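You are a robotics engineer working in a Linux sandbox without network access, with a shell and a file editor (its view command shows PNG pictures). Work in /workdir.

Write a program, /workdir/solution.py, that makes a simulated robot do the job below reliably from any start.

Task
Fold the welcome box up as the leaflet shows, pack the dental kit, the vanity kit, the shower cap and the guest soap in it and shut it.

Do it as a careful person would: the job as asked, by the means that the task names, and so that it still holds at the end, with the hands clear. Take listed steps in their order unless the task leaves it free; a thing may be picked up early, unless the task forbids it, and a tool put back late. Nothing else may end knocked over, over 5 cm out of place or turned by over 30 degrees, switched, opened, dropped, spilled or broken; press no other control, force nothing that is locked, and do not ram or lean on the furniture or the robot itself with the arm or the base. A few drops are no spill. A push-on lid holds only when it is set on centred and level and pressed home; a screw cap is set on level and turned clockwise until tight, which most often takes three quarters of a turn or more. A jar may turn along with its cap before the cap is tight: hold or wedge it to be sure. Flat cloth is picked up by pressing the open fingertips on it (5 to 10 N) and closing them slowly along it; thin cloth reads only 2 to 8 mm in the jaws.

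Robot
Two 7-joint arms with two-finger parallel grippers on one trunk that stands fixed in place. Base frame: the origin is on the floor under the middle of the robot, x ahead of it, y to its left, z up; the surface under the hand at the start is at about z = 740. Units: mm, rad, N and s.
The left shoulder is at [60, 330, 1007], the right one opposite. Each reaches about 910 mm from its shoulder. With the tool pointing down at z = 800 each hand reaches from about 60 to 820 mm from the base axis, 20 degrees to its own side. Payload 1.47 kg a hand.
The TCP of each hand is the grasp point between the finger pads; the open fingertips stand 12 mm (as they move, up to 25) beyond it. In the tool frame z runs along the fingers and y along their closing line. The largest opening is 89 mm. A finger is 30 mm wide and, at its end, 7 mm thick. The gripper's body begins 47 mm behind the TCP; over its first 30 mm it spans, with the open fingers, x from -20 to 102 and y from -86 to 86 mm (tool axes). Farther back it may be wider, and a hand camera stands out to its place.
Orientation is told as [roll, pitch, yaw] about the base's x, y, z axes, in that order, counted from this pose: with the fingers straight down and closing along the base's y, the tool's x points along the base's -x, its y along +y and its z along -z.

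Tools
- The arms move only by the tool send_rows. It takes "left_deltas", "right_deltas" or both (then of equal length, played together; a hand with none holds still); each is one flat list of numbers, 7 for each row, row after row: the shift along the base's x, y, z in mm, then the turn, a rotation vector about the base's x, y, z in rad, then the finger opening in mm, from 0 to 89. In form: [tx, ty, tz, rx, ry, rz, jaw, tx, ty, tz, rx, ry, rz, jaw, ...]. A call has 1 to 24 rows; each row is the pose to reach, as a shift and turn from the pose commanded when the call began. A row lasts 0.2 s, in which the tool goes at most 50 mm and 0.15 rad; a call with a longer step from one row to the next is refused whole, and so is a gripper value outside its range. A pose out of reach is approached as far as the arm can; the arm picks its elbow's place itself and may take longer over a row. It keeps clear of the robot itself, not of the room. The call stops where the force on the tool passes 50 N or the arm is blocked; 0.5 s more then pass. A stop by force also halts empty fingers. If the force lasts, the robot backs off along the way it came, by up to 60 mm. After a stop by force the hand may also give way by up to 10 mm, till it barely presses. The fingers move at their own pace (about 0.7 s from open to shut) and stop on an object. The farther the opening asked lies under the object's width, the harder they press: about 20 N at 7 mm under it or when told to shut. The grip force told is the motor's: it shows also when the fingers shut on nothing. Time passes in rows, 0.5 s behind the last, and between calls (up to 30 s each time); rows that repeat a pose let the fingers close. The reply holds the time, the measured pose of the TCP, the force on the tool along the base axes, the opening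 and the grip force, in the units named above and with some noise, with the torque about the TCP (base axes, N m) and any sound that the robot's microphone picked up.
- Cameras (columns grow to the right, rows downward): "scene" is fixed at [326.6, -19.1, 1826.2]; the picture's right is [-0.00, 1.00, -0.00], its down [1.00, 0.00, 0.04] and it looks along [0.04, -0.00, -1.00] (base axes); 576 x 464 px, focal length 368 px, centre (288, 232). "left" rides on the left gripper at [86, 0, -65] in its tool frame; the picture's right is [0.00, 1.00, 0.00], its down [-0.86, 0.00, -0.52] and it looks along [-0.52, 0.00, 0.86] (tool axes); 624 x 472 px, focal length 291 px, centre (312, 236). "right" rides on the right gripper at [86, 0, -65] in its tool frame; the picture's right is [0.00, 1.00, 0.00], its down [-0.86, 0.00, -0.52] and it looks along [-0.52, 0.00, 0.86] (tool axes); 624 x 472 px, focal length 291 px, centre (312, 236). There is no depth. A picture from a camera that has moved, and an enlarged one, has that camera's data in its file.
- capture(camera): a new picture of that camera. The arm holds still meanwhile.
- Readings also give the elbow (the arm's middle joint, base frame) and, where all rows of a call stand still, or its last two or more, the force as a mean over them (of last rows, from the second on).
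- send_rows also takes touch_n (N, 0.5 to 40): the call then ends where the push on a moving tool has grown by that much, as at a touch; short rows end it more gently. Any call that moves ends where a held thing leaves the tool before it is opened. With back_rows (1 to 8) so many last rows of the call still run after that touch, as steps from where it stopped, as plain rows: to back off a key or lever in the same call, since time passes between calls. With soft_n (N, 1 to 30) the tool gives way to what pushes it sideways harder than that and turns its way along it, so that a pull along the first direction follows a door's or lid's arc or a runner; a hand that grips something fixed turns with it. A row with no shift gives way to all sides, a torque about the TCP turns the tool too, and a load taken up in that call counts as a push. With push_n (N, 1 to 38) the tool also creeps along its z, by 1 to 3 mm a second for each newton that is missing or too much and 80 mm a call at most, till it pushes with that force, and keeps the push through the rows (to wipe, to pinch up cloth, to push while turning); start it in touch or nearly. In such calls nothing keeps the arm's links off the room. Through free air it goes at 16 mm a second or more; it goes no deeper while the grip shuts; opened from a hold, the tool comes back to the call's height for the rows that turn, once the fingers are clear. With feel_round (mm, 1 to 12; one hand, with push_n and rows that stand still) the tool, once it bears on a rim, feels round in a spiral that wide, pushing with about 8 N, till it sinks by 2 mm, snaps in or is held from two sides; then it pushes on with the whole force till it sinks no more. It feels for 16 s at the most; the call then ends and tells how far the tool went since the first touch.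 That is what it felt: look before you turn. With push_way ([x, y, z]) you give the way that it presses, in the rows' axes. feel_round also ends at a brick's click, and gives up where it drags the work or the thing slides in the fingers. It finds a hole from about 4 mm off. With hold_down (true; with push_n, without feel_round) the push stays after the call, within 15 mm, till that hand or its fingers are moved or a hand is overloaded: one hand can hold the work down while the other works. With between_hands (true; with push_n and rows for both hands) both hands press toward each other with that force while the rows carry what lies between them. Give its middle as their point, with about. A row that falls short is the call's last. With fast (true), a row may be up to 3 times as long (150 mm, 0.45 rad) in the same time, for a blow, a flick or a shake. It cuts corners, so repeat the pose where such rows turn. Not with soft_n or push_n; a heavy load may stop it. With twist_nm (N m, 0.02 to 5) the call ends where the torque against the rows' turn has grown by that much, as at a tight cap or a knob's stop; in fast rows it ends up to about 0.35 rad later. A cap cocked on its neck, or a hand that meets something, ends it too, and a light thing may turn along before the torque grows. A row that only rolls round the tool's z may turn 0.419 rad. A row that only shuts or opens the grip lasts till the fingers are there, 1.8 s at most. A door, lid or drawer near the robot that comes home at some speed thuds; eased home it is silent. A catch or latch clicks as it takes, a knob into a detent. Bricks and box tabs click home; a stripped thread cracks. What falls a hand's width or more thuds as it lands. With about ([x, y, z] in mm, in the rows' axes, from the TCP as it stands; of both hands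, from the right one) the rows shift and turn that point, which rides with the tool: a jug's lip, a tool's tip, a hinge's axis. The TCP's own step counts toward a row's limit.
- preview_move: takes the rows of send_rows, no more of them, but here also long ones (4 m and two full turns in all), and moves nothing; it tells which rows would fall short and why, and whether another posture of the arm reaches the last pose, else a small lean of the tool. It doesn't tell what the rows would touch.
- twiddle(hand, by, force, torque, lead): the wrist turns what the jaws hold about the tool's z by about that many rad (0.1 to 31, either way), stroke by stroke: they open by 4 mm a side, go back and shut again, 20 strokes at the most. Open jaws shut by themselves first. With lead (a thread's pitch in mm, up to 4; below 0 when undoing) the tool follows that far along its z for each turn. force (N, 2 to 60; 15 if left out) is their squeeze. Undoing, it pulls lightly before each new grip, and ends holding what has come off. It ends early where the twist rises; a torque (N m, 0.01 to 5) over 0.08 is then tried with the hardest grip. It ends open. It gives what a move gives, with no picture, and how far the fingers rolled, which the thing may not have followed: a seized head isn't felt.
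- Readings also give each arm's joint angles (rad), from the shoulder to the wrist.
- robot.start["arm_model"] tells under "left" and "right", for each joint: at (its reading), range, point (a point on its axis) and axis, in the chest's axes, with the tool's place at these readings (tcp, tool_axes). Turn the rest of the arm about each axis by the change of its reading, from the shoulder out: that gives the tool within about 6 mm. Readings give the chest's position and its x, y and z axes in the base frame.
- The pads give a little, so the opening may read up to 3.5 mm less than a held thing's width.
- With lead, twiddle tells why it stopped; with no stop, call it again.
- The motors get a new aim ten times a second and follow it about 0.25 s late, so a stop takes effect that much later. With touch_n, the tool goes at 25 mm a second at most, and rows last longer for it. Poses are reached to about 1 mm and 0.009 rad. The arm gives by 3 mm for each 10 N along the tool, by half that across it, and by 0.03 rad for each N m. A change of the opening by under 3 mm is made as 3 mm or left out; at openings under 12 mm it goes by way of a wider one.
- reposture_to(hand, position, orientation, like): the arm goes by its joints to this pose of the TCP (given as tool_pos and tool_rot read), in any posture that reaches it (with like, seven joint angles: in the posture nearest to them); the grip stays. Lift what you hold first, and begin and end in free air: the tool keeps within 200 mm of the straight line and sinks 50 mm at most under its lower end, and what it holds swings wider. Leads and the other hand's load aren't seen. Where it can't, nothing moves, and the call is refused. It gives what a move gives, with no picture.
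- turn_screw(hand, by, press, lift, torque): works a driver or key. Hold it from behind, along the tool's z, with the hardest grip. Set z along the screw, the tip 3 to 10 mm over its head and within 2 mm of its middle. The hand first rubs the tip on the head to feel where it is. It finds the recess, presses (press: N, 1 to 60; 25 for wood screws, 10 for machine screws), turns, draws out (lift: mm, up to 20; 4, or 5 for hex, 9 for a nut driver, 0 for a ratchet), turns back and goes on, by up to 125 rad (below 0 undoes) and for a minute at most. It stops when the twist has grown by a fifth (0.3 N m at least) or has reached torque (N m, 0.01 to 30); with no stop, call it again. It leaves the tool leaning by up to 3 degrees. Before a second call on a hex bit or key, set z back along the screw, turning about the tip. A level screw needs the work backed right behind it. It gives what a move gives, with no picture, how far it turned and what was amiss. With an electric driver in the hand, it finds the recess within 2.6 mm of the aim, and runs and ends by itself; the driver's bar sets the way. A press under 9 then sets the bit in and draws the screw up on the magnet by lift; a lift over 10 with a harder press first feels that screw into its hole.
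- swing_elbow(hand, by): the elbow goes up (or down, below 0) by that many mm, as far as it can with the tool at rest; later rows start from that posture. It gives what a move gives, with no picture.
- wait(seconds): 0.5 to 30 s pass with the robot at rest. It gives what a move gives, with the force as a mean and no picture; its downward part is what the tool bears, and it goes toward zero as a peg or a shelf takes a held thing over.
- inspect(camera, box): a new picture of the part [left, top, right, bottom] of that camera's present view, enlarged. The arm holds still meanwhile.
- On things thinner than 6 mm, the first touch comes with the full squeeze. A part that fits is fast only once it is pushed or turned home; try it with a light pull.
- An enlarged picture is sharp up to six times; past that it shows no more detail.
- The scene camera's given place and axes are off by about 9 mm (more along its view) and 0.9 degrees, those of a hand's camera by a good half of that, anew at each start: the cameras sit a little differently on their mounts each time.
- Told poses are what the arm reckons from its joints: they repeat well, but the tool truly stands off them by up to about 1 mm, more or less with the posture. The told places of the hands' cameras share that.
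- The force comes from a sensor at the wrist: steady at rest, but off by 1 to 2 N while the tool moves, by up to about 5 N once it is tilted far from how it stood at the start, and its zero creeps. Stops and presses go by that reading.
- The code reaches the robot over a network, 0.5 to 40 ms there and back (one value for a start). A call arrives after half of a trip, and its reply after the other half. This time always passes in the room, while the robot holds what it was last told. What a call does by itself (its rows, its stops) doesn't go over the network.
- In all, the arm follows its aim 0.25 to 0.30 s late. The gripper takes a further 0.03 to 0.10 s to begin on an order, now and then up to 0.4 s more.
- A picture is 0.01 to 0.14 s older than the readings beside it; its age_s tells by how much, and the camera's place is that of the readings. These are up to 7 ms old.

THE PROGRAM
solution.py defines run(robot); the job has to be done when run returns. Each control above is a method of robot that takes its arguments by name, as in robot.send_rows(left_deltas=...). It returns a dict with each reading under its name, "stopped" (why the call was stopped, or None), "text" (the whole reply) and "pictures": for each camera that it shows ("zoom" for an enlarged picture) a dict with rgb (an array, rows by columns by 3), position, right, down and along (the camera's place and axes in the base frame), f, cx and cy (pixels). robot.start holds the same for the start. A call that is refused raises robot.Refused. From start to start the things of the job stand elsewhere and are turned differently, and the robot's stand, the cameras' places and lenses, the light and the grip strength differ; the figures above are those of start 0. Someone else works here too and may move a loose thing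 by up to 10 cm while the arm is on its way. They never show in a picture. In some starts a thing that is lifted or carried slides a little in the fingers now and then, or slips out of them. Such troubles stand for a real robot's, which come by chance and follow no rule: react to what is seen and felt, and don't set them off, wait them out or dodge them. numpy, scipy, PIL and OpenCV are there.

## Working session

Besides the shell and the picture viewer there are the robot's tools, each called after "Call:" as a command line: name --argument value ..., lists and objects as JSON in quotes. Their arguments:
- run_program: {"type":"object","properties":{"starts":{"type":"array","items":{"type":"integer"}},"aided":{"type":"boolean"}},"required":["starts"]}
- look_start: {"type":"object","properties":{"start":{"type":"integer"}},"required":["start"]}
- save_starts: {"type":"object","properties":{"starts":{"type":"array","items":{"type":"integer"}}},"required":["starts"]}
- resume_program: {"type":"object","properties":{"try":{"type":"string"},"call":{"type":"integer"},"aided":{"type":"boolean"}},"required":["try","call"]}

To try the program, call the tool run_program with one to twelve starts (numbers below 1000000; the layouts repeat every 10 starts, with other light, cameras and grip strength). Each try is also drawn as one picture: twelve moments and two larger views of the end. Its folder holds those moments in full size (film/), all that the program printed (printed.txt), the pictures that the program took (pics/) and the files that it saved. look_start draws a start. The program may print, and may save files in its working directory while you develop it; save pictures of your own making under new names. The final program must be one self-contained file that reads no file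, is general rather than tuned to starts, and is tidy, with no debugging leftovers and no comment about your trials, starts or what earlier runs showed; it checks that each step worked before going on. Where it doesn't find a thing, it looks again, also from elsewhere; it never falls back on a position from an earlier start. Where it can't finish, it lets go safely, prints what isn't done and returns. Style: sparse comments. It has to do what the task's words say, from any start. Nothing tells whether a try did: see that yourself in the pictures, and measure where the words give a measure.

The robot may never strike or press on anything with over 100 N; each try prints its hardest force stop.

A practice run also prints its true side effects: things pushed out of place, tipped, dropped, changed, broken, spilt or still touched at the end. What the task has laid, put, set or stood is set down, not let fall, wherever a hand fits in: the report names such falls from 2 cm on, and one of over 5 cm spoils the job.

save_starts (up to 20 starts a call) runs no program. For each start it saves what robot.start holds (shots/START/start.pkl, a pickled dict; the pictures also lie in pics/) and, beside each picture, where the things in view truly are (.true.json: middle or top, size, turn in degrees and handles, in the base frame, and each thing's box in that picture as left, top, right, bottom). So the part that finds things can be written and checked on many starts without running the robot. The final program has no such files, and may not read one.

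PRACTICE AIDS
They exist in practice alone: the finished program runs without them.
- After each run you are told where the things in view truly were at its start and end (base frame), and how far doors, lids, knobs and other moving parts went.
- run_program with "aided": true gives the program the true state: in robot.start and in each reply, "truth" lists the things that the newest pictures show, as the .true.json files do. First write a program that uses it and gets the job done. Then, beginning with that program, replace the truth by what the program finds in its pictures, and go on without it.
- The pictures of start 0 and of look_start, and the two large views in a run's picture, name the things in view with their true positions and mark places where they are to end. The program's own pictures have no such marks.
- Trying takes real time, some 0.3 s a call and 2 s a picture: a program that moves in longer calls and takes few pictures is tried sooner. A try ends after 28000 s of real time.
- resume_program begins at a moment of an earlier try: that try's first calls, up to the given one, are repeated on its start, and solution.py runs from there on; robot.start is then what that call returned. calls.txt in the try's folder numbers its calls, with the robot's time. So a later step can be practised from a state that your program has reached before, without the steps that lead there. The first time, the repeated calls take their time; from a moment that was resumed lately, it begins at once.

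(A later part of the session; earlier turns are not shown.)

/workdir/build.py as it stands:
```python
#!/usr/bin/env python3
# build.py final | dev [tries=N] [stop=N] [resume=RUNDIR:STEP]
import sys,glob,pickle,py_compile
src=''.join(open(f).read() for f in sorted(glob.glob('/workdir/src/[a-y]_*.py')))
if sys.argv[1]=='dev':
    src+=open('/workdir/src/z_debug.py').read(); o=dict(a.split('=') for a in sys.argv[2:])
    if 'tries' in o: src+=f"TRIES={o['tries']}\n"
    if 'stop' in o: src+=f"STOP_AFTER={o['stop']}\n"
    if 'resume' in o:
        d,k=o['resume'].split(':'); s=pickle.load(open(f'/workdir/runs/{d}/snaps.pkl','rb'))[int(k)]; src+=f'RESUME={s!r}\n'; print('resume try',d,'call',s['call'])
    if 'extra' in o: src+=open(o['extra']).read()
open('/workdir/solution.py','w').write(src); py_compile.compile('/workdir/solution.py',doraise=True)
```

Call:
run_program --starts '[110,111,112,113,114,115,116,117,118,119]'

```text
start 110: the program ran to its end; ended at 711 s after 434 calls; force stops 1, the hardest at 50 N; side effects: none; picture: runs/071_start110/film.png
truly, at the start (base frame, mm): welcome box middle [432.0, -39.0, 741.0], turned -81.0 degrees; dental kit middle [541.0, -299.0, 749.0], turned 64.0 degrees; welcome box inside top [433.0, -39.0, 742.0], turned -81.0 degrees; vanity kit middle [386.0, -393.0, 749.0], turned -180.0 degrees; shower cap middle [618.0, 246.0, 749.0], turned 68.0 degrees; guest soap middle [347.0, 252.0, 749.0], turned 49.0 degrees; welcome box right side middle [450.0, -160.0, 741.0], turned to 0.0 degrees (shut 90.0, open 0.0); welcome box right front ear middle [354.0, -174.0, 741.0], turned to -0.0 degrees (shut 90.0, open 0.0); welcome box left side middle [414.0, 82.0, 741.0], turned to 0.0 degrees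 (shut 90.0, open 0.0); welcome box left front ear middle [318.0, 67.0, 741.0], turned to -0.0 degrees (shut 90.0, open 0.0); welcome box right back ear middle [544.0, -146.0, 741.0], turned to 0.0 degrees (shut 90.0, open 0.0); welcome box front wall middle [337.0, -53.0, 741.0], turned to -0.0 degrees (shut 90.0, open 0.0); welcome box left back ear middle [508.0, 95.0, 741.0], turned to 0.0 degrees (shut 90.0, open 0.0); welcome box wall top middle [309.0, -58.0, 741.0], turned to -0.0 degrees (shut 90.0, open 0.0); welcome box inner wall middle [281.0, -62.0, 741.0], turned to -0.0 degrees (shut 90.0, open 0.0); welcome box back wall middle [526.0, -25.0, 741.0], turned to -0.0 degrees (shut 90.0, open 0.0)
truly, at the end (base frame, mm): welcome box middle [435.0, -1.0, 741.0], turned -90.0 degrees; welcome box right lid wing middle [437.0, -93.0, 772.0], turned to 91.9 degrees (shut 90.0, open 0.0); welcome box right side middle [434.0, -97.0, 767.0], turned to 89.3 degrees (shut 90.0, open 0.0); welcome box left lid wing middle [437.0, 90.0, 772.0], turned to 94.3 degrees (shut 90.0, open 0.0); welcome box left side middle [435.0, 96.0, 767.0], turned to 89.6 degrees (shut 90.0, open 0.0); welcome box lid middle [440.0, -1.0, 792.0], turned to 92.8 degrees (shut 90.0, open 0.0); welcome box back wall middle [505.0, -1.0, 767.0], turned to 87.7 degrees (shut 90.0, open 0.0); welcome box wall top middle [367.0, 0.0, 793.0], turned to 88.8 degrees (shut 90.0, open 0.0); welcome box lid flap middle [373.0, 0.0, 770.0], turned to 87.1 degrees (shut 90.0, open 0.0); welcome box inner wall middle [370.0, 0.0, 768.0], turned to 90.4 degrees (shut 90.0, open 0.0); welcome box front wall middle [365.0, 0.0, 767.0], turned to 89.5 degrees (shut 90.0, open 0.0)
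truly, parts that move: welcome box right side turns from 90 (shut) to 0 (open) degrees: 0 at the start, 0 to 142.9 on the way, 89.3 at the end; welcome box right front ear turns from 90 (shut) to 0 (open) degrees: -0 at the start, -10.6 to 159.5 on the way, 89.6 at the end; welcome box left side turns from 90 (shut) to 0 (open) degrees: 0 at the start, 0 to 143.7 on the way, 89.6 at the end; welcome box left front ear turns from 90 (shut) to 0 (open) degrees: -0 at the start, -12.2 to 160.9 on the way, 89.6 at the end; welcome box right back ear turns from 90 (shut) to 0 (open) degrees: 0 at the start, -10.5 to 161 on the way, 89.5 at the end; welcome box front wall turns from 90 (shut) to 0 (open) degrees: -0 at the start, -0 to 90.6 on the way, 89.5 at the end; welcome box left back ear turns from 90 (shut) to 0 (open) degrees: 0 at the start, -12.2 to 160.1 on the way, 89.5 at the end; welcome box wall top turns from 90 (shut) to 0 (open) degrees: -0 at the start, -0 to 103.3 on the way, 88.8 at the end
Trying to fold in the ears: a move ended early (stopped in row 7 (left hand): the force on the tool passed its limit at 50 N (the readings are from after the stop); the commanded pose is now the measured one).
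Trying to fold the back wall, wings and flap: the lid was not gripped.
Trying to shut the box: the wings did not go into the box.
Trying to shut the box: the lid did not come over.
The box is folded, packed and shut.

start 111: the program ran to its end; ended at 551 s after 349 calls; force stops 0; side effects: none; picture: runs/071_start111/film.png
truly, at the start (base frame, mm): welcome box middle [532.0, -36.0, 741.0], turned -99.0 degrees; dental kit middle [653.0, -293.0, 749.0], turned -50.0 degrees; welcome box inside top [533.0, -37.0, 742.0], turned -99.0 degrees; vanity kit middle [532.0, -319.0, 749.0], turned 63.0 degrees; shower cap middle [671.0, 208.0, 749.0], turned -153.0 degrees; guest soap middle [515.0, 182.0, 749.0], turned 1.0 degrees; welcome box left side middle [551.0, 84.0, 741.0], turned to 0.0 degrees (shut 90.0, open 0.0); welcome box left back ear middle [645.0, 69.0, 741.0], turned to 0.0 degrees (shut 90.0, open 0.0); welcome box right side middle [514.0, -157.0, 741.0], turned to 0.0 degrees (shut 90.0, open 0.0); welcome box left front ear middle [455.0, 99.0, 741.0], turned to -0.0 degrees (shut 90.0, open 0.0); welcome box right front ear middle [418.0, -142.0, 741.0], turned to -0.0 degrees (shut 90.0, open 0.0); welcome box right back ear middle [608.0, -171.0, 741.0], turned to 0.0 degrees (shut 90.0, open 0.0); welcome box left lid wing middle [738.0, 46.0, 741.0], turned to 0.0 degrees (shut 90.0, open 0.0); welcome box right lid wing middle [704.0, -177.0, 741.0], turned to 0.0 degrees (shut 90.0, open 0.0); welcome box back wall middle [627.0, -51.0, 741.0], turned to -0.0 degrees (shut 90.0, open 0.0); welcome box front wall middle [438.0, -22.0, 741.0], turned to -0.0 degrees (shut 90.0, open 0.0)
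truly, at the end (base frame, mm): welcome box middle [455.0, 1.0, 741.0], turned -88.0 degrees; welcome box left lid wing middle [454.0, 92.0, 773.0], turned to 94.3 degrees (shut 90.0, open 0.0); welcome box right lid wing middle [460.0, -90.0, 773.0], turned to 93.0 degrees (shut 90.0, open 0.0); welcome box left side middle [451.0, 98.0, 767.0], turned to 89.3 degrees (shut 90.0, open 0.0); welcome box right side middle [458.0, -95.0, 767.0], turned to 89.3 degrees (shut 90.0, open 0.0); welcome box lid middle [460.0, 2.0, 793.0], turned to 92.6 degrees (shut 90.0, open 0.0); welcome box back wall middle [525.0, 4.0, 767.0], turned to 87.7 degrees (shut 90.0, open 0.0); welcome box wall top middle [387.0, -1.0, 793.0], turned to 85.9 degrees (shut 90.0, open 0.0); welcome box lid flap middle [393.0, -1.0, 770.0], turned to 87.2 degrees (shut 90.0, open 0.0); welcome box inner wall middle [390.0, -1.0, 768.0], turned to 93.2 degrees (shut 90.0, open 0.0); welcome box front wall middle [385.0, -1.0, 767.0], turned to 89.5 degrees (shut 90.0, open 0.0)
truly, parts that move: welcome box left side turns from 90 (shut) to 0 (open) degrees: 0 at the start, 0 to 141.8 on the way, 89.3 at the end; welcome box left back ear turns from 90 (shut) to 0 (open) degrees: 0 at the start, -8.5 to 161.8 on the way, 89.5 at the end; welcome box right side turns from 90 (shut) to 0 (open) degrees: 0 at the start, 0 to 139.8 on the way, 89.3 at the end; welcome box left front ear turns from 90 (shut) to 0 (open) degrees: -0 at the start, -8.5 to 163.6 on the way, 89.6 at the end; welcome box right front ear turns from 90 (shut) to 0 (open) degrees: -0 at the start, -4.4 to 160.2 on the way, 89.6 at the end; welcome box right back ear turns from 90 (shut) to 0 (open) degrees: 0 at the start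, -4.4 to 159.1 on the way, 89.5 at the end; welcome box left lid wing turns from 90 (shut) to 0 (open) degrees: 0 at the start, 0 to 153.3 on the way, 94.3 at the end; welcome box right lid wing turns from 90 (shut) to 0 (open) degrees: 0 at the start, -6 to 157.8 on the way, 93 at the end
The box is folded, packed and shut.

start 112: the program ran to its end; ended at 542 s after 340 calls; force stops 0; side effects: none; picture: runs/071_start112/film.png
truly, at the start (base frame, mm): welcome box middle [588.0, 59.0, 741.0], turned -149.0 degrees; dental kit middle [590.0, -317.0, 749.0], turned -55.0 degrees; welcome box inside top [588.0, 58.0, 742.0], turned -149.0 degrees; vanity kit middle [416.0, -156.0, 749.0], turned -4.0 degrees; shower cap middle [693.0, 366.0, 749.0], turned 111.0 degrees; guest soap middle [580.0, 298.0, 749.0], turned -32.0 degrees; welcome box inner wall middle [509.0, 189.0, 741.0], turned to -0.0 degrees (shut 90.0, open 0.0); welcome box right back ear middle [533.0, -85.0, 741.0], turned to 0.0 degrees (shut 90.0, open 0.0); welcome box wall top middle [523.0, 165.0, 741.0], turned to -0.0 degrees (shut 90.0, open 0.0); welcome box right lid wing middle [591.0, -163.0, 741.0], turned to 0.0 degrees (shut 90.0, open 0.0); welcome box front wall middle [538.0, 141.0, 741.0], turned to -0.0 degrees (shut 90.0, open 0.0); welcome box right side middle [484.0, -4.0, 741.0], turned to 0.0 degrees (shut 90.0, open 0.0); welcome box right front ear middle [434.0, 79.0, 741.0], turned to -0.0 degrees (shut 90.0, open 0.0); welcome box left front ear middle [642.0, 205.0, 741.0], turned to -0.0 degrees (shut 90.0, open 0.0); welcome box back wall middle [638.0, -23.0, 741.0], turned to -0.0 degrees (shut 90.0, open 0.0); welcome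 box lid middle [685.0, -101.0, 741.0], turned to 0.0 degrees (shut 90.0, open 0.0)
truly, at the end (base frame, mm): welcome box middle [453.0, 1.0, 741.0], turned -91.0 degrees; welcome box left lid wing middle [456.0, 92.0, 772.0], turned to 94.0 degrees (shut 90.0, open 0.0); welcome box left side middle [454.0, 97.0, 767.0], turned to 89.3 degrees (shut 90.0, open 0.0); welcome box right lid wing middle [454.0, -91.0, 772.0], turned to 93.0 degrees (shut 90.0, open 0.0); welcome box right side middle [451.0, -95.0, 767.0], turned to 89.3 degrees (shut 90.0, open 0.0); welcome box lid middle [458.0, 1.0, 792.0], turned to 93.1 degrees (shut 90.0, open 0.0); welcome box wall top middle [385.0, 2.0, 793.0], turned to 86.4 degrees (shut 90.0, open 0.0); welcome box back wall middle [523.0, 0.0, 767.0], turned to 87.7 degrees (shut 90.0, open 0.0); welcome box lid flap middle [391.0, 2.0, 769.0], turned to 86.8 degrees (shut 90.0, open 0.0); welcome box inner wall middle [388.0, 2.0, 768.0], turned to 92.8 degrees (shut 90.0, open 0.0); welcome box front wall middle [383.0, 2.0, 767.0], turned to 89.5 degrees (shut 90.0, open 0.0)
truly, parts that move: welcome box inner wall turns from 90 (shut) to 0 (open) degrees: -0 at the start, -0 to 105.3 on the way, 92.8 at the end; welcome box right back ear turns from 90 (shut) to 0 (open) degrees: 0 at the start, -8 to 160.4 on the way, 89.5 at the end; welcome box wall top turns from 90 (shut) to 0 (open) degrees: -0 at the start, -0 to 95.1 on the way, 86.4 at the end; welcome box right lid wing turns from 90 (shut) to 0 (open) degrees: 0 at the start, -6 to 157.6 on the way, 93 at the end; welcome box front wall turns from 90 (shut) to 0 (open) degrees: -0 at the start, -0 to 90.6 on the way, 89.5 at the end; welcome box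 right side turns from 90 (shut) to 0 (open) degrees: 0 at the start, 0 to 141.6 on the way, 89.3 at the end; welcome box right front ear turns from 90 (shut) to 0 (open) degrees: -0 at the start, -8 to 161.4 on the way, 89.6 at the end; welcome box left front ear turns from 90 (shut) to 0 (open) degrees: -0 at the start, -7.9 to 158.8 on the way, 89.6 at the end
The box is folded, packed and shut.

start 113: the program ran to its end; ended at 519 s after 337 calls; force stops 0; side effects: none; picture: runs/071_start113/film.png
truly, at the start (base frame, mm): welcome box middle [527.0, -48.0, 741.0], turned -83.0 degrees; dental kit middle [467.0, -350.0, 749.0], turned -90.0 degrees; welcome box inside top [528.0, -48.0, 742.0], turned -83.0 degrees; vanity kit middle [619.0, -374.0, 749.0], turned -93.0 degrees; shower cap middle [488.0, 225.0, 749.0], turned 31.0 degrees; guest soap middle [665.0, 168.0, 749.0], turned -113.0 degrees; welcome box left front ear middle [417.0, 62.0, 741.0], turned to -0.0 degrees (shut 90.0, open 0.0); welcome box left side middle [513.0, 73.0, 741.0], turned to 0.0 degrees (shut 90.0, open 0.0); welcome box right front ear middle [445.0, -180.0, 741.0], turned to -0.0 degrees (shut 90.0, open 0.0); welcome box right side middle [541.0, -169.0, 741.0], turned to 0.0 degrees (shut 90.0, open 0.0); welcome box left back ear middle [607.0, 84.0, 741.0], turned to 0.0 degrees (shut 90.0, open 0.0); welcome box front wall middle [432.0, -59.0, 741.0], turned to -0.0 degrees (shut 90.0, open 0.0); welcome box wall top middle [404.0, -62.0, 741.0], turned to -0.0 degrees (shut 90.0, open 0.0); welcome box inner wall middle [376.0, -66.0, 741.0], turned to -0.0 degrees (shut 90.0, open 0.0); welcome box right back ear middle [636.0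, -158.0, 741.0], turned to 0.0 degrees (shut 90.0, open 0.0); welcome box back wall middle [622.0, -37.0, 741.0], turned to -0.0 degrees (shut 90.0, open 0.0)
truly, at the end (base frame, mm): welcome box middle [453.0, 0.0, 741.0], turned -90.0 degrees; welcome box left lid wing middle [455.0, 91.0, 772.0], turned to 94.1 degrees (shut 90.0, open 0.0); welcome box left side middle [453.0, 96.0, 767.0], turned to 89.3 degrees (shut 90.0, open 0.0); welcome box right lid wing middle [455.0, -92.0, 772.0], turned to 94.1 degrees (shut 90.0, open 0.0); welcome box right side middle [453.0, -97.0, 767.0], turned to 89.3 degrees (shut 90.0, open 0.0); welcome box lid middle [458.0, 0.0, 792.0], turned to 93.0 degrees (shut 90.0, open 0.0); welcome box back wall middle [523.0, -1.0, 767.0], turned to 87.7 degrees (shut 90.0, open 0.0); welcome box wall top middle [385.0, 0.0, 793.0], turned to 90.1 degrees (shut 90.0, open 0.0); welcome box lid flap middle [392.0, 0.0, 769.0], turned to 86.8 degrees (shut 90.0, open 0.0); welcome box inner wall middle [388.0, 0.0, 767.0], turned to 89.1 degrees (shut 90.0, open 0.0); welcome box front wall middle [383.0, 0.0, 767.0], turned to 89.5 degrees (shut 90.0, open 0.0)
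truly, parts that move: welcome box left front ear turns from 90 (shut) to 0 (open) degrees: -0 at the start, -8 to 158.4 on the way, 89.6 at the end; welcome box left side turns from 90 (shut) to 0 (open) degrees: 0 at the start, 0 to 141.6 on the way, 89.3 at the end; welcome box right front ear turns from 90 (shut) to 0 (open) degrees: -0 at the start, -9.4 to 161.5 on the way, 89.6 at the end; welcome box right side turns from 90 (shut) to 0 (open) degrees: 0 at the start, 0 to 142.3 on the way, 89.3 at the end; welcome box left back ear turns from 90 (shut) to 0 (open) degrees: 0 at the start, -7.9 to 158.1 on the way, 89.5 at the end; welcome box front wall turns from 90 (shut) to 0 (open) degrees: -0 at the start, -0 to 90.6 on the way, 89.5 at the end; welcome box wall top turns from 90 (shut) to 0 (open) degrees: -0 at the start, -0 to 103.2 on the way, 90.1 at the end; welcome box inner wall turns from 90 (shut) to 0 (open) degrees: -0 at the start, -0 to 95 on the way, 89.1 at the end
The box is folded, packed and shut.

start 114: the program ran to its end; ended at 677 s after 437 calls; force stops 4, the hardest at 70 N; side effects: none; picture: runs/071_start114/film.png
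truly, at the start (base frame, mm): welcome box middle [511.0, -1.0, 741.0], turned -123.0 degrees; dental kit middle [603.0, -432.0, 749.0], turned 5.0 degrees; welcome box inside top [512.0, -2.0, 742.0], turned -123.0 degrees; vanity kit middle [442.0, -257.0, 749.0], turned -66.0 degrees; shower cap middle [447.0, 244.0, 749.0], turned -160.0 degrees; guest soap middle [655.0, 248.0, 749.0], turned -12.0 degrees; welcome box left front ear middle [498.0, 153.0, 741.0], turned to -0.0 degrees (shut 90.0, open 0.0); welcome box front wall middle [431.0, 51.0, 741.0], turned to -0.0 degrees (shut 90.0, open 0.0); welcome box wall top middle [408.0, 67.0, 741.0], turned to -0.0 degrees (shut 90.0, open 0.0); welcome box inner wall middle [384.0, 82.0, 741.0], turned to -0.0 degrees (shut 90.0, open 0.0); welcome box left side middle [578.0, 101.0, 741.0], turned to 0.0 degrees (shut 90.0, open 0.0); welcome box right side middle [444.0, -103.0, 741.0], turned to 0.0 degrees (shut 90.0, open 0.0); welcome box right back ear middle [524.0, -155.0, 741.0], turned to 0.0 degrees (shut 90.0, open 0.0); welcome box left back ear middle [658.0, 48.0, 741.0], turned to 0.0 degrees (shut 90.0, open 0.0); welcome box right front ear middle [364.0, -50.0, 741.0], turned to -0.0 degrees (shut 90.0, open 0.0); welcome box back wall middle [591.0, -54.0, 741.0], turned to -0.0 degrees (shut 90.0, open 0.0)
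truly, at the end (base frame, mm): welcome box middle [441.0, 1.0, 741.0], turned -90.0 degrees; dental kit middle [483.0, 4.0, 751.0], turned -89.0 degrees; welcome box inside top [442.0, 1.0, 742.0], turned -90.0 degrees; vanity kit middle [429.0, -33.0, 751.0], turned -89.0 degrees; shower cap middle [430.0, -29.0, 769.0], turned -90.0 degrees; guest soap middle [429.0, 47.0, 751.0], turned 90.0 degrees; welcome box right side middle [441.0, -96.0, 767.0], turned to 89.3 degrees (shut 90.0, open 0.0); welcome box left side middle [440.0, 97.0, 767.0], turned to 89.3 degrees (shut 90.0, open 0.0); welcome box right back ear middle [509.0, -68.0, 767.0], turned to 89.5 degrees (shut 90.0, open 0.0); welcome box left back ear middle [508.0, 69.0, 767.0], turned to 89.8 degrees (shut 90.0, open 0.0); welcome box left lid wing middle [624.0, 93.0, 789.0], turned to 93.8 degrees (shut 90.0, open 0.0); welcome box right lid wing middle [625.0, -90.0, 789.0], turned to 93.2 degrees (shut 90.0, open 0.0); welcome box wall top middle [373.0, 0.0, 793.0], turned to 90.5 degrees (shut 90.0, open 0.0); welcome box inner wall middle [376.0, 0.0, 767.0], turned to 88.7 degrees (shut 90.0, open 0.0); welcome box front wall middle [371.0, 0.0, 767.0], turned to 89.5 degrees (shut 90.0, open 0.0); welcome box back wall middle [536.0, 1.0, 748.0], turned to 15.1 degrees (shut 90.0, open 0.0)
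truly, parts that move: welcome box left front ear turns from 90 (shut) to 0 (open) degrees: -0 at the start, -12.1 to 160.7 on the way, 89.6 at the end; welcome box front wall turns from 90 (shut) to 0 (open) degrees: -0 at the start, -0 to 90.6 on the way, 89.5 at the end; welcome box wall top turns from 90 (shut) to 0 (open) degrees: -0 at the start, -0 to 103 on the way, 90.5 at the end; welcome box inner wall turns from 90 (shut) to 0 (open) degrees: -0 at the start, -0 to 102.8 on the way, 88.7 at the end; welcome box left side turns from 90 (shut) to 0 (open) degrees: 0 at the start, 0 to 143.6 on the way, 89.3 at the end; welcome box right side turns from 90 (shut) to 0 (open) degrees: 0 at the start, 0 to 143.6 on the way, 89.3 at the end; welcome box right back ear turns from 90 (shut) to 0 (open) degrees: 0 at the start, -12 to 158.5 on the way, 89.5 at the end; welcome box left back ear turns from 90 (shut) to 0 (open) degrees: 0 at the start, -12 to 159.6 on the way, 89.8 at the end
Trying to shut the box: the lid did not stay shut.
Trying to shut the box: a move ended early (stopped in row 18 (right hand): the force on the tool passed its limit at 70 N (the readings are from after the stop); the commanded pose is now the measured one).
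Trying to shut the box: a move ended early (stopped in row 17 (right hand): the force on the tool passed its limit at 50 N (the readings are from after the stop); the commanded pose is now the measured one).
Trying to shut the box: a move ended early (stopped in row 18 (right hand): the force on the tool passed its limit at 65 N (the readings are from after the stop); the commanded pose is now the measured one).
Not done: shut the box.

start 115: the program ran to its end; ended at 656 s after 399 calls; force stops 0; side effects: none; picture: runs/071_start115/film.png
truly, at the start (base frame, mm): welcome box middle [653.0, 84.0, 741.0], turned 71.0 degrees; dental kit middle [479.0, -176.0, 749.0], turned -160.0 degrees; welcome box inside top [652.0, 84.0, 742.0], turned 71.0 degrees; vanity kit middle [625.0, -197.0, 749.0], turned -35.0 degrees; shower cap middle [620.0, 325.0, 749.0], turned 107.0 degrees; guest soap middle [487.0, 339.0, 749.0], turned -20.0 degrees; welcome box left lid wing middle [436.0, 39.0, 741.0], turned to 0.0 degrees (shut 90.0, open 0.0); welcome box left back ear middle [524.0, -1.0, 741.0], turned to 0.0 degrees (shut 90.0, open 0.0); welcome box left side middle [614.0, -32.0, 741.0], turned to 0.0 degrees (shut 90.0, open 0.0); welcome box lid middle [475.0, 144.0, 741.0], turned to 0.0 degrees (shut 90.0, open 0.0); welcome box lid flap middle [392.0, 172.0, 741.0], turned to 0.0 degrees (shut 90.0, open 0.0); welcome box back wall middle [563.0, 115.0, 741.0], turned to -0.0 degrees (shut 90.0, open 0.0)
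truly, at the end (base frame, mm): welcome box middle [454.0, 2.0, 741.0], turned -88.0 degrees; welcome box left lid wing middle [453.0, 94.0, 772.0], turned to 93.9 degrees (shut 90.0, open 0.0); welcome box left side middle [450.0, 99.0, 767.0], turned to 89.3 degrees (shut 90.0, open 0.0); welcome box right lid wing middle [460.0, -88.0, 772.0], turned to 94.6 degrees (shut 90.0, open 0.0); welcome box right side middle [458.0, -94.0, 767.0], turned to 89.3 degrees (shut 90.0, open 0.0); welcome box lid middle [459.0, 3.0, 792.0], turned to 92.8 degrees (shut 90.0, open 0.0); welcome box back wall middle [524.0, 5.0, 767.0], turned to 87.7 degrees (shut 90.0, open 0.0); welcome box wall top middle [386.0, 0.0, 793.0], turned to 89.9 degrees (shut 90.0, open 0.0); welcome box lid flap middle [393.0, 0.0, 770.0], turned to 87.0 degrees (shut 90.0, open 0.0); welcome box inner wall middle [389.0, 0.0, 767.0], turned to 89.3 degrees (shut 90.0, open 0.0); welcome box front wall middle [384.0, 0.0, 767.0], turned to 89.5 degrees (shut 90.0, open 0.0)
truly, parts that move: welcome box left lid wing turns from 90 (shut) to 0 (open) degrees: 0 at the start, 0 to 152.6 on the way, 93.9 at the end; welcome box left back ear turns from 90 (shut) to 0 (open) degrees: 0 at the start, -8.2 to 158 on the way, 89.5 at the end; welcome box left side turns from 90 (shut) to 0 (open) degrees: 0 at the start, 0 to 141.7 on the way, 89.3 at the end; welcome box lid turns from 90 (shut) to 0 (open) degrees: 0 at the start, -1.1 to 92.8 on the way, 92.8 at the end; welcome box lid flap turns from 90 (shut) to 0 (open) degrees: 0 at the start, 0 to 109.4 on the way, 87 at the end; welcome box back wall turns from 90 (shut) to 0 (open) degrees: -0 at the start, -2.7 to 90.5 on the way, 87.7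 at the end; welcome box right lid wing turns from 90 (shut) to 0 (open) degrees: 0 at the start, -6 to 160 on the way, 94.6 at the end; welcome box right back ear turns from 90 (shut) to 0 (open) degrees: 0 at the start, -7.5 to 158.5 on the way, 89.5 at the end
Trying to survey the table: a move ended early (left hand out of reach, approached as far as the arm can).
Drawing back the left hand: a move ended early (left hand out of reach, approached as far as the arm can).
Drawing back the left hand: a move ended early (left hand out of reach, approached as far as the arm can).
Drawing back the left hand: a move ended early (left hand out of reach, approached as far as the arm can).
Drawing back the left hand: a move ended early (left hand out of reach, approached as far as the arm can).
The box is folded, packed and shut.

start 116: the program ran to its end; ended at 530 s after 326 calls; force stops 0; side effects: none; picture: runs/071_start116/film.png
truly, at the start (base frame, mm): welcome box middle [551.0, -107.0, 741.0], turned -103.0 degrees; dental kit middle [571.0, -400.0, 749.0], turned -74.0 degrees; welcome box inside top [552.0, -108.0, 742.0], turned -103.0 degrees; vanity kit middle [697.0, -367.0, 749.0], turned 63.0 degrees; shower cap middle [611.0, 118.0, 749.0], turned -25.0 degrees; guest soap middle [524.0, 218.0, 749.0], turned 151.0 degrees; welcome box left front ear middle [484.0, 33.0, 741.0], turned to -0.0 degrees (shut 90.0, open 0.0); welcome box left side middle [579.0, 12.0, 741.0], turned to 0.0 degrees (shut 90.0, open 0.0); welcome box inner wall middle [403.0, -74.0, 741.0], turned to -0.0 degrees (shut 90.0, open 0.0); welcome box wall top middle [430.0, -80.0, 741.0], turned to -0.0 degrees (shut 90.0, open 0.0); welcome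 box front wall middle [458.0, -86.0, 741.0], turned to -0.0 degrees (shut 90.0, open 0.0); welcome box right front ear middle [430.0, -205.0, 741.0], turned to -0.0 degrees (shut 90.0, open 0.0); welcome box right side middle [524.0, -226.0, 741.0], turned to 0.0 degrees (shut 90.0, open 0.0); welcome box left back ear middle [671.0, -10.0, 741.0], turned to 0.0 degrees (shut 90.0, open 0.0); welcome box right back ear middle [617.0, -247.0, 741.0], turned to 0.0 degrees (shut 90.0, open 0.0); welcome box back wall middle [645.0, -129.0, 741.0], turned to -0.0 degrees (shut 90.0, open 0.0)
truly, at the end (base frame, mm): welcome box middle [454.0, -2.0, 741.0], turned -90.0 degrees; welcome box right lid wing middle [456.0, -93.0, 772.0], turned to 93.5 degrees (shut 90.0, open 0.0); welcome box right side middle [454.0, -98.0, 767.0], turned to 89.3 degrees (shut 90.0, open 0.0); welcome box left lid wing middle [457.0, 89.0, 772.0], turned to 94.1 degrees (shut 90.0, open 0.0); welcome box left side middle [455.0, 94.0, 767.0], turned to 89.3 degrees (shut 90.0, open 0.0); welcome box lid middle [460.0, -2.0, 792.0], turned to 92.8 degrees (shut 90.0, open 0.0); welcome box back wall middle [525.0, -2.0, 767.0], turned to 87.7 degrees (shut 90.0, open 0.0); welcome box wall top middle [387.0, -2.0, 793.0], turned to 88.8 degrees (shut 90.0, open 0.0); welcome box lid flap middle [393.0, -2.0, 770.0], turned to 87.0 degrees (shut 90.0, open 0.0); welcome box inner wall middle [390.0, -2.0, 768.0], turned to 90.4 degrees (shut 90.0, open 0.0); welcome box front wall middle [384.0, -2.0, 767.0], turned to 89.5 degrees (shut 90.0, open 0.0)
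truly, parts that move: welcome box left front ear turns from 90 (shut) to 0 (open) degrees: -0 at the start, -6.9 to 161.1 on the way, 89.6 at the end; welcome box left side turns from 90 (shut) to 0 (open) degrees: 0 at the start, 0 to 141 on the way, 89.3 at the end; welcome box inner wall turns from 90 (shut) to 0 (open) degrees: -0 at the start, -0 to 106.7 on the way, 90.4 at the end; welcome box wall top turns from 90 (shut) to 0 (open) degrees: -0 at the start, -0 to 99.9 on the way, 88.8 at the end; welcome box front wall turns from 90 (shut) to 0 (open) degrees: -0 at the start, -0 to 90.7 on the way, 89.5 at the end; welcome box right front ear turns from 90 (shut) to 0 (open) degrees: -0 at the start, -6.8 to 159.7 on the way, 89.6 at the end; welcome box right side turns from 90 (shut) to 0 (open) degrees: 0 at the start, 0 to 141 on the way, 89.3 at the end; welcome box left back ear turns from 90 (shut) to 0 (open) degrees: 0 at the start, -6.8 to 160 on the way, 89.5 at the end
The box is folded, packed and shut.

start 117: the program ran to its end; ended at 581 s after 347 calls; force stops 0; side effects: none; picture: runs/071_start117/film.png
truly, at the start (base frame, mm): welcome box middle [519.0, -65.0, 741.0], turned -74.0 degrees; dental kit middle [482.0, -303.0, 749.0], turned -175.0 degrees; welcome box inside top [520.0, -65.0, 742.0], turned -74.0 degrees; vanity kit middle [671.0, -302.0, 749.0], turned 21.0 degrees; shower cap middle [512.0, 167.0, 749.0], turned 72.0 degrees; guest soap middle [423.0, 315.0, 749.0], turned 120.0 degrees; welcome box left side middle [485.0, 52.0, 741.0], turned to 0.0 degrees (shut 90.0, open 0.0); welcome box left front ear middle [393.0, 25.0, 741.0], turned to -0.0 degrees (shut 90.0, open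 0.0); welcome box left back ear middle [577.0, 78.0, 741.0], turned to 0.0 degrees (shut 90.0, open 0.0); welcome box front wall middle [427.0, -91.0, 741.0], turned to -0.0 degrees (shut 90.0, open 0.0); welcome box left lid wing middle [672.0, 96.0, 741.0], turned to 0.0 degrees (shut 90.0, open 0.0); welcome box right front ear middle [460.0, -209.0, 741.0], turned to -0.0 degrees (shut 90.0, open 0.0); welcome box wall top middle [400.0, -99.0, 741.0], turned to -0.0 degrees (shut 90.0, open 0.0); welcome box back wall middle [611.0, -38.0, 741.0], turned to -0.0 degrees (shut 90.0, open 0.0); welcome box inner wall middle [373.0, -107.0, 741.0], turned to -0.0 degrees (shut 90.0, open 0.0); welcome box right side middle [553.0, -182.0, 741.0], turned to 0.0 degrees (shut 90.0, open 0.0)
truly, at the end (base frame, mm): welcome box middle [453.0, 4.0, 741.0], turned -87.0 degrees; welcome box left lid wing middle [451.0, 95.0, 772.0], turned to 94.3 degrees (shut 90.0, open 0.0); welcome box left side middle [448.0, 100.0, 767.0], turned to 89.4 degrees (shut 90.0, open 0.0); welcome box right lid wing middle [460.0, -88.0, 772.0], turned to 92.7 degrees (shut 90.0, open 0.0); welcome box right side middle [458.0, -92.0, 767.0], turned to 89.4 degrees (shut 90.0, open 0.0); welcome box lid middle [458.0, 4.0, 792.0], turned to 93.2 degrees (shut 90.0, open 0.0); welcome box back wall middle [523.0, 7.0, 767.0], turned to 87.7 degrees (shut 90.0, open 0.0); welcome box wall top middle [385.0, 1.0, 793.0], turned to 88.1 degrees (shut 90.0, open 0.0); welcome box lid flap middle [392.0, 1.0, 769.0], turned to 86.6 degrees (shut 90.0, open 0.0); welcome box inner wall middle [388.0, 1.0, 768.0], turned to 91.1 degrees (shut 90.0, open 0.0); welcome box front wall middle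 [383.0, 0.0, 767.0], turned to 89.5 degrees (shut 90.0, open 0.0)
truly, parts that move: welcome box left side turns from 90 (shut) to 0 (open) degrees: 0 at the start, 0 to 142.4 on the way, 89.4 at the end; welcome box left front ear turns from 90 (shut) to 0 (open) degrees: -0 at the start, -9.7 to 159.7 on the way, 89.6 at the end; welcome box left back ear turns from 90 (shut) to 0 (open) degrees: 0 at the start, -9.6 to 159.1 on the way, 89.5 at the end; welcome box front wall turns from 90 (shut) to 0 (open) degrees: -0 at the start, -0 to 90.6 on the way, 89.5 at the end; welcome box left lid wing turns from 90 (shut) to 0 (open) degrees: 0 at the start, 0 to 153.2 on the way, 94.3 at the end; welcome box right front ear turns from 90 (shut) to 0 (open) degrees: -0 at the start, -7.5 to 159.4 on the way, 89.6 at the end; welcome box wall top turns from 90 (shut) to 0 (open) degrees: -0 at the start, -0 to 99.6 on the way, 88.1 at the end; welcome box back wall turns from 90 (shut) to 0 (open) degrees: -0 at the start, -2.7 to 90.5 on the way, 87.7 at the end
The box is folded, packed and shut.

start 118: the program ran to its end; ended at 547 s after 331 calls; force stops 0; side effects: none; picture: runs/071_start118/film.png
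truly, at the start (base frame, mm): welcome box middle [559.0, 17.0, 741.0], turned -61.0 degrees; dental kit middle [500.0, -188.0, 751.0], turned -123.0 degrees; welcome box inside top [560.0, 17.0, 742.0], turned -61.0 degrees; vanity kit middle [747.0, -275.0, 749.0], turned -32.0 degrees; shower cap middle [613.0, 306.0, 749.0], turned 28.0 degrees; guest soap middle [539.0, 389.0, 749.0], turned -73.0 degrees; welcome box left back ear middle [583.0, 169.0, 741.0], turned to 0.0 degrees (shut 90.0, open 0.0); welcome box left side middle [499.0, 123.0, 741.0], turned to -0.0 degrees (shut 90.0, open 0.0); welcome box left lid wing middle [671.0, 208.0, 741.0], turned to 0.0 degrees (shut 90.0, open 0.0); welcome box left front ear middle [415.0, 76.0, 741.0], turned to -0.0 degrees (shut 90.0, open 0.0); welcome box inner wall middle [426.0, -58.0, 741.0], turned to 0.0 degrees (shut 90.0, open 0.0); welcome box wall top middle [451.0, -44.0, 741.0], turned to 0.0 degrees (shut 90.0, open 0.0); welcome box front wall middle [476.0, -30.0, 741.0], turned to -0.0 degrees (shut 90.0, open 0.0); welcome box right front ear middle [534.0, -137.0, 741.0], turned to -0.0 degrees (shut 90.0, open 0.0); welcome box back wall middle [643.0, 63.0, 741.0], turned to -0.0 degrees (shut 90.0, open 0.0); welcome box lid middle [723.0, 108.0, 741.0], turned to -0.0 degrees (shut 90.0, open 0.0)
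truly, at the end (base frame, mm): welcome box middle [453.0, -1.0, 741.0], turned -90.0 degrees; welcome box right lid wing middle [454.0, -92.0, 772.0], turned to 94.7 degrees (shut 90.0, open 0.0); welcome box right side middle [452.0, -97.0, 767.0], turned to 89.3 degrees (shut 90.0, open 0.0); welcome box left lid wing middle [456.0, 90.0, 772.0], turned to 94.3 degrees (shut 90.0, open 0.0); welcome box left side middle [454.0, 95.0, 767.0], turned to 89.3 degrees (shut 90.0, open 0.0); welcome box lid middle [458.0, -1.0, 792.0], turned to 92.8 degrees (shut 90.0, open 0.0); welcome box back wall middle [524.0, -2.0, 767.0], turned to 87.7 degrees (shut 90.0, open 0.0); welcome box wall top middle [385.0, -1.0, 793.0], turned to 89.6 degrees (shut 90.0, open 0.0); welcome box lid flap middle [392.0, -1.0, 770.0], turned to 87.1 degrees (shut 90.0, open 0.0); welcome box inner wall middle [388.0, -1.0, 767.0], turned to 89.6 degrees (shut 90.0, open 0.0); welcome box front wall middle [383.0, -1.0, 767.0], turned to 89.5 degrees (shut 90.0, open 0.0)
truly, parts that move: welcome box left back ear turns from 90 (shut) to 0 (open) degrees: 0 at the start, -6.7 to 158.4 on the way, 89.5 at the end; welcome box left side turns from 90 (shut) to 0 (open) degrees: -0 at the start, -0 to 140.9 on the way, 89.3 at the end; welcome box left lid wing turns from 90 (shut) to 0 (open) degrees: 0 at the start, 0 to 153.1 on the way, 94.3 at the end; welcome box left front ear turns from 90 (shut) to 0 (open) degrees: -0 at the start, -6.7 to 160.3 on the way, 89.6 at the end; welcome box inner wall turns from 90 (shut) to 0 (open) degrees: 0 at the start, 0 to 106.5 on the way, 89.6 at the end; welcome box wall top turns from 90 (shut) to 0 (open) degrees: 0 at the start, 0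 to 103.3 on the way, 89.6 at the end; welcome box front wall turns from 90 (shut) to 0 (open) degrees: -0 at the start, -0 to 90.6 on the way, 89.5 at the end; welcome box right front ear turns from 90 (shut) to 0 (open) degrees: -0 at the start, -6 to 159.2 on the way, 89.6 at the end
The box is folded, packed and shut.

start 119: the program ran to its end; ended at 541 s after 342 calls; force stops 0; side effects: none; picture: runs/071_start119/film.png
truly, at the start (base frame, mm): welcome box middle [545.0, 40.0, 741.0], turned -109.0 degrees; dental kit middle [618.0, -251.0, 749.0], turned 20.0 degrees; welcome box inside top [546.0, 39.0, 742.0], turned -109.0 degrees; vanity kit middle [433.0, -168.0, 749.0], turned -75.0 degrees; shower cap middle [459.0, 390.0, 749.0], turned -52.0 degrees; guest soap middle [541.0, 343.0, 749.0], turned -100.0 degrees; welcome box right side middle [506.0, -76.0, 741.0], turned to 0.0 degrees (shut 90.0, open 0.0); welcome box right front ear middle [414.0, -45.0, 741.0], turned to -0.0 degrees (shut 90.0, open 0.0); welcome box right back ear middle [596.0, -106.0, 741.0], turned to 0.0 degrees (shut 90.0, open 0.0); welcome box front wall middle [454.0, 70.0, 741.0], turned to -0.0 degrees (shut 90.0, open 0.0); welcome box wall top middle [427.0, 79.0, 741.0], turned to -0.0 degrees (shut 90.0, open 0.0); welcome box inner wall middle [401.0, 88.0, 741.0], turned to -0.0 degrees (shut 90.0, open 0.0); welcome box left front ear middle [492.0, 186.0, 741.0], turned to -0.0 degrees (shut 90.0, open 0.0); welcome box back wall middle [635.0, 9.0, 741.0], turned to -0.0 degrees (shut 90.0, open 0.0); welcome box right lid wing middle [690.0, -128.0, 741.0], turned to 0.0 degrees (shut 90.0, open 0.0); welcome box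 left side middle [584.0, 155.0, 741.0], turned to 0.0 degrees (shut 90.0, open 0.0)
truly, at the end (base frame, mm): welcome box middle [452.0, -1.0, 741.0], turned -90.0 degrees; welcome box right lid wing middle [455.0, -92.0, 772.0], turned to 93.1 degrees (shut 90.0, open 0.0); welcome box left lid wing middle [454.0, 90.0, 772.0], turned to 94.0 degrees (shut 90.0, open 0.0); welcome box right side middle [453.0, -97.0, 767.0], turned to 89.3 degrees (shut 90.0, open 0.0); welcome box left side middle [452.0, 96.0, 767.0], turned to 89.3 degrees (shut 90.0, open 0.0); welcome box lid middle [458.0, -1.0, 792.0], turned to 92.8 degrees (shut 90.0, open 0.0); welcome box back wall middle [523.0, 0.0, 767.0], turned to 87.7 degrees (shut 90.0, open 0.0); welcome box wall top middle [385.0, -1.0, 793.0], turned to 88.5 degrees (shut 90.0, open 0.0); welcome box lid flap middle [391.0, -1.0, 770.0], turned to 87.0 degrees (shut 90.0, open 0.0); welcome box inner wall middle [388.0, -1.0, 768.0], turned to 90.7 degrees (shut 90.0, open 0.0); welcome box front wall middle [383.0, -1.0, 767.0], turned to 89.5 degrees (shut 90.0, open 0.0)
truly, parts that move: welcome box right side turns from 90 (shut) to 0 (open) degrees: 0 at the start, 0 to 141.7 on the way, 89.3 at the end; welcome box right front ear turns from 90 (shut) to 0 (open) degrees: -0 at the start, -8.1 to 159.2 on the way, 89.6 at the end; welcome box right back ear turns from 90 (shut) to 0 (open) degrees: 0 at the start, -8.1 to 159.7 on the way, 89.5 at the end; welcome box front wall turns from 90 (shut) to 0 (open) degrees: -0 at the start, -0 to 90.6 on the way, 89.5 at the end; welcome box wall top turns from 90 (shut) to 0 (open) degrees: -0 at the start, -0 to 103.3 on the way, 88.5 at the end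; welcome box inner wall turns from 90 (shut) to 0 (open) degrees: -0 at the start, -0 to 104.7 on the way, 90.7 at the end; welcome box left front ear turns from 90 (shut) to 0 (open) degrees: -0 at the start, -7.2 to 158 on the way, 89.6 at the end; welcome box back wall turns from 90 (shut) to 0 (open) degrees: -0 at the start, -2.8 to 90.5 on the way, 87.7 at the end
Trying to pack the dental kit: the grip was lost.
Trying to pack the guest soap: the grip was lost.
The box is folded, packed and shut.
```

```bash
cd /workdir; cp -r src tmp/src_071; cp solution.py tmp/solution_071.py; ls runs/071_start114 runs/071_start114/film; ls runs/071_start114/pics | wc -l; ls runs/071_start114/pics/*.png | tail -32 | xargs -n1 basename | tr '\n' ' '; head -3 runs/071_start114/calls.txt; grep -n -i 'stop\|limit' runs/071_start114/calls.txt | head; sed -n 335,400p runs/071_start114/calls.txt | cut -c1-100
```

```text
runs/071_start114:
calls.txt
film
film.png
pics
printed.txt
solution.py

runs/071_start114/film:
00_0s.png
01_26s.png
02_64s.png
03_90s.png
04_121s.png
05_155s.png
06_220s.png
07_275s.png
08_382s.png
09_478s.png
10_617s.png
11_677s.png
286
386_zoom.png 387_left.png 388_right.png 390_zoom.png 391_right.png 419_zoom.png 420_left.png 421_right.png 424_zoom.png 425_left.png 426_right.png 427_zoom.png 428_left.png 429_right.png 431_zoom.png 432_right.png 444_zoom.png 445_left.png 446_right.png 447_zoom.png 448_left.png 449_right.png 451_zoom.png 452_right.png 464_zoom.png 465_left.png 466_right.png 467_zoom.png 468_left.png 469_right.png 471_zoom.png 472_right.png 1 3.2 s send_rows
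2 3.3 s capture
3 3.9 s inspect
335 523.1 s send_rows
336 523.1 s capture
337 524.5 s send_rows
338 526.9 s send_rows
339 528.0 s send_rows
340 529.0 s send_rows
341 530.3 s send_rows
342 530.4 s capture
343 532.4 s send_rows
344 534.0 s reposture_to
345 534.0 s inspect
346 534.1 s capture
347 534.1 s capture
348 536.7 s send_rows
349 536.7 s inspect
350 536.8 s capture
351 538.3 s send_rows
352 539.7 s send_rows
353 541.2 s send_rows
354 546.8 s send_rows
355 550.1 s send_rows
356 551.3 s send_rows
357 554.1 s send_rows
358 555.7 s send_rows
359 557.2 s send_rows
360 558.8 s send_rows
361 560.3 s send_rows
362 562.4 s send_rows
363 563.6 s send_rows
364 566.9 s send_rows
365 568.9 s send_rows
366 570.5 s send_rows
367 572.4 s send_rows
368 574.6 s send_rows
369 576.4 s send_rows
370 578.0 s send_rows
371 586.5 s wait
372 587.9 s send_rows
373 593.2 s send_rows
374 594.6 s send_rows
375 598.5 s reposture_to
376 598.5 s inspect
377 598.6 s capture
378 598.7 s capture
379 601.1 s send_rows
380 601.9 s send_rows
381 601.9 s inspect
382 601.9 s capture
383 602.0 s capture
384 603.6 s inspect
385 603.7 s capture
386 603.8 s capture
387 606.1 s send_rows
388 606.1 s inspect
389 606.2 s capture
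390 608.5 s send_rows
391 609.9 s send_rows
392 611.1 s send_rows
393 615.1 s send_rows
394 617.4 s send_rows
395 618.3 s send_rows
396 622.7 s send_rows
397 624.1 s send_rows
398 625.9 s send_rows
399 628.0 s send_rows
400 628.0 s inspect
```

View /workdir/runs/071_start114/film.png

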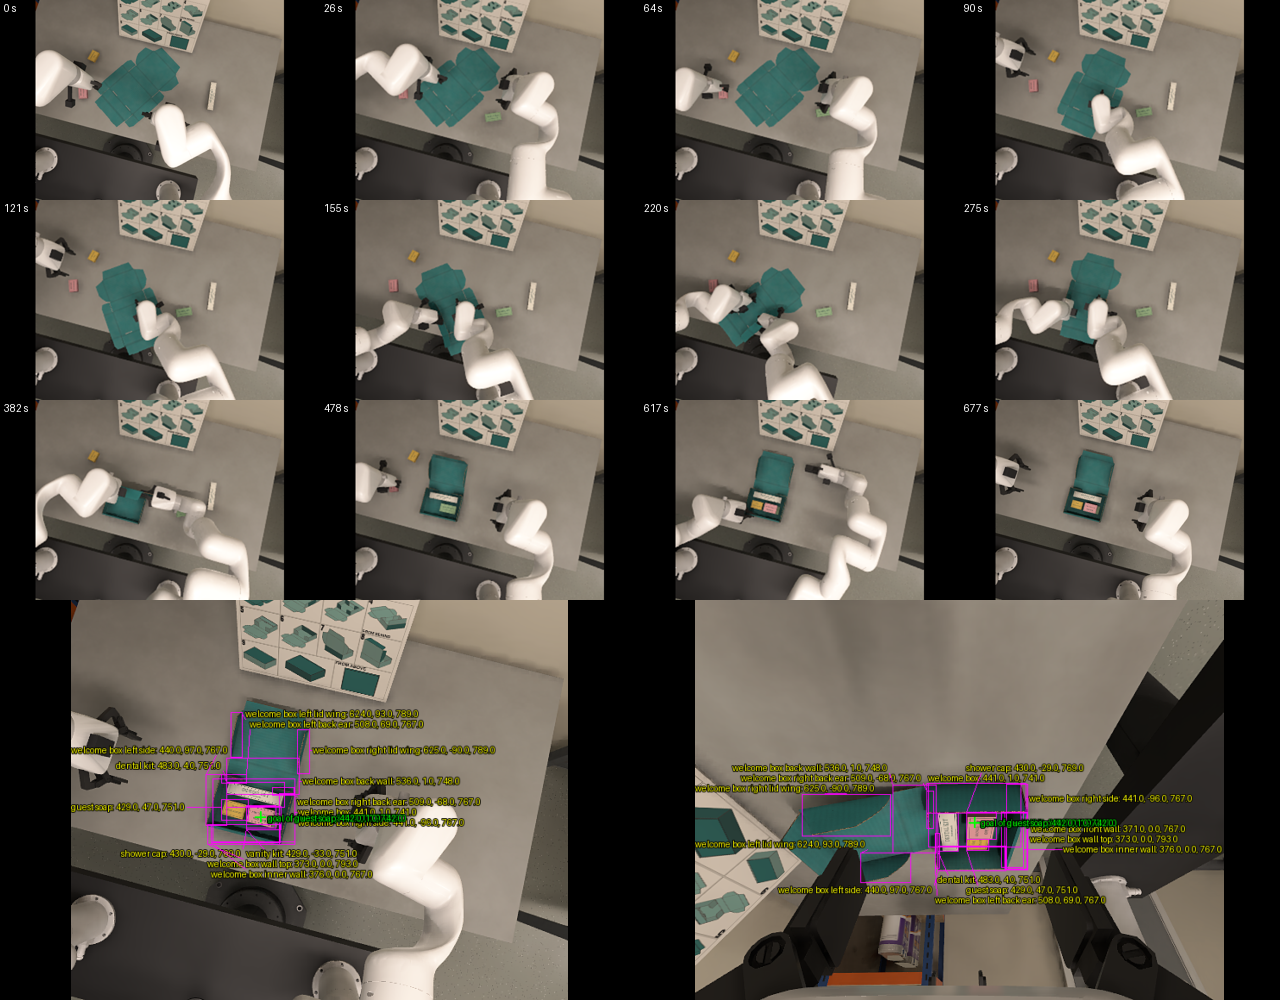

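```bash
cd /workdir && python3 - <<'E'
from PIL import Image
d='runs/071_start114/pics/'
n=['386_zoom','387_left','388_right','419_zoom','420_left','421_right']
W=Image.new('RGB',(3*420,2*320))
for i,k in enumerate(n): W.paste(Image.open(d+k+'.png').resize((420,320)),(i%3*420,i//3*320))
W.save('tmp/m.png')
E
echo FINE=1 > tmp/x3.py; ./build.py dev tries=4 extra=tmp/x3.py
```

```text
(no output)
```

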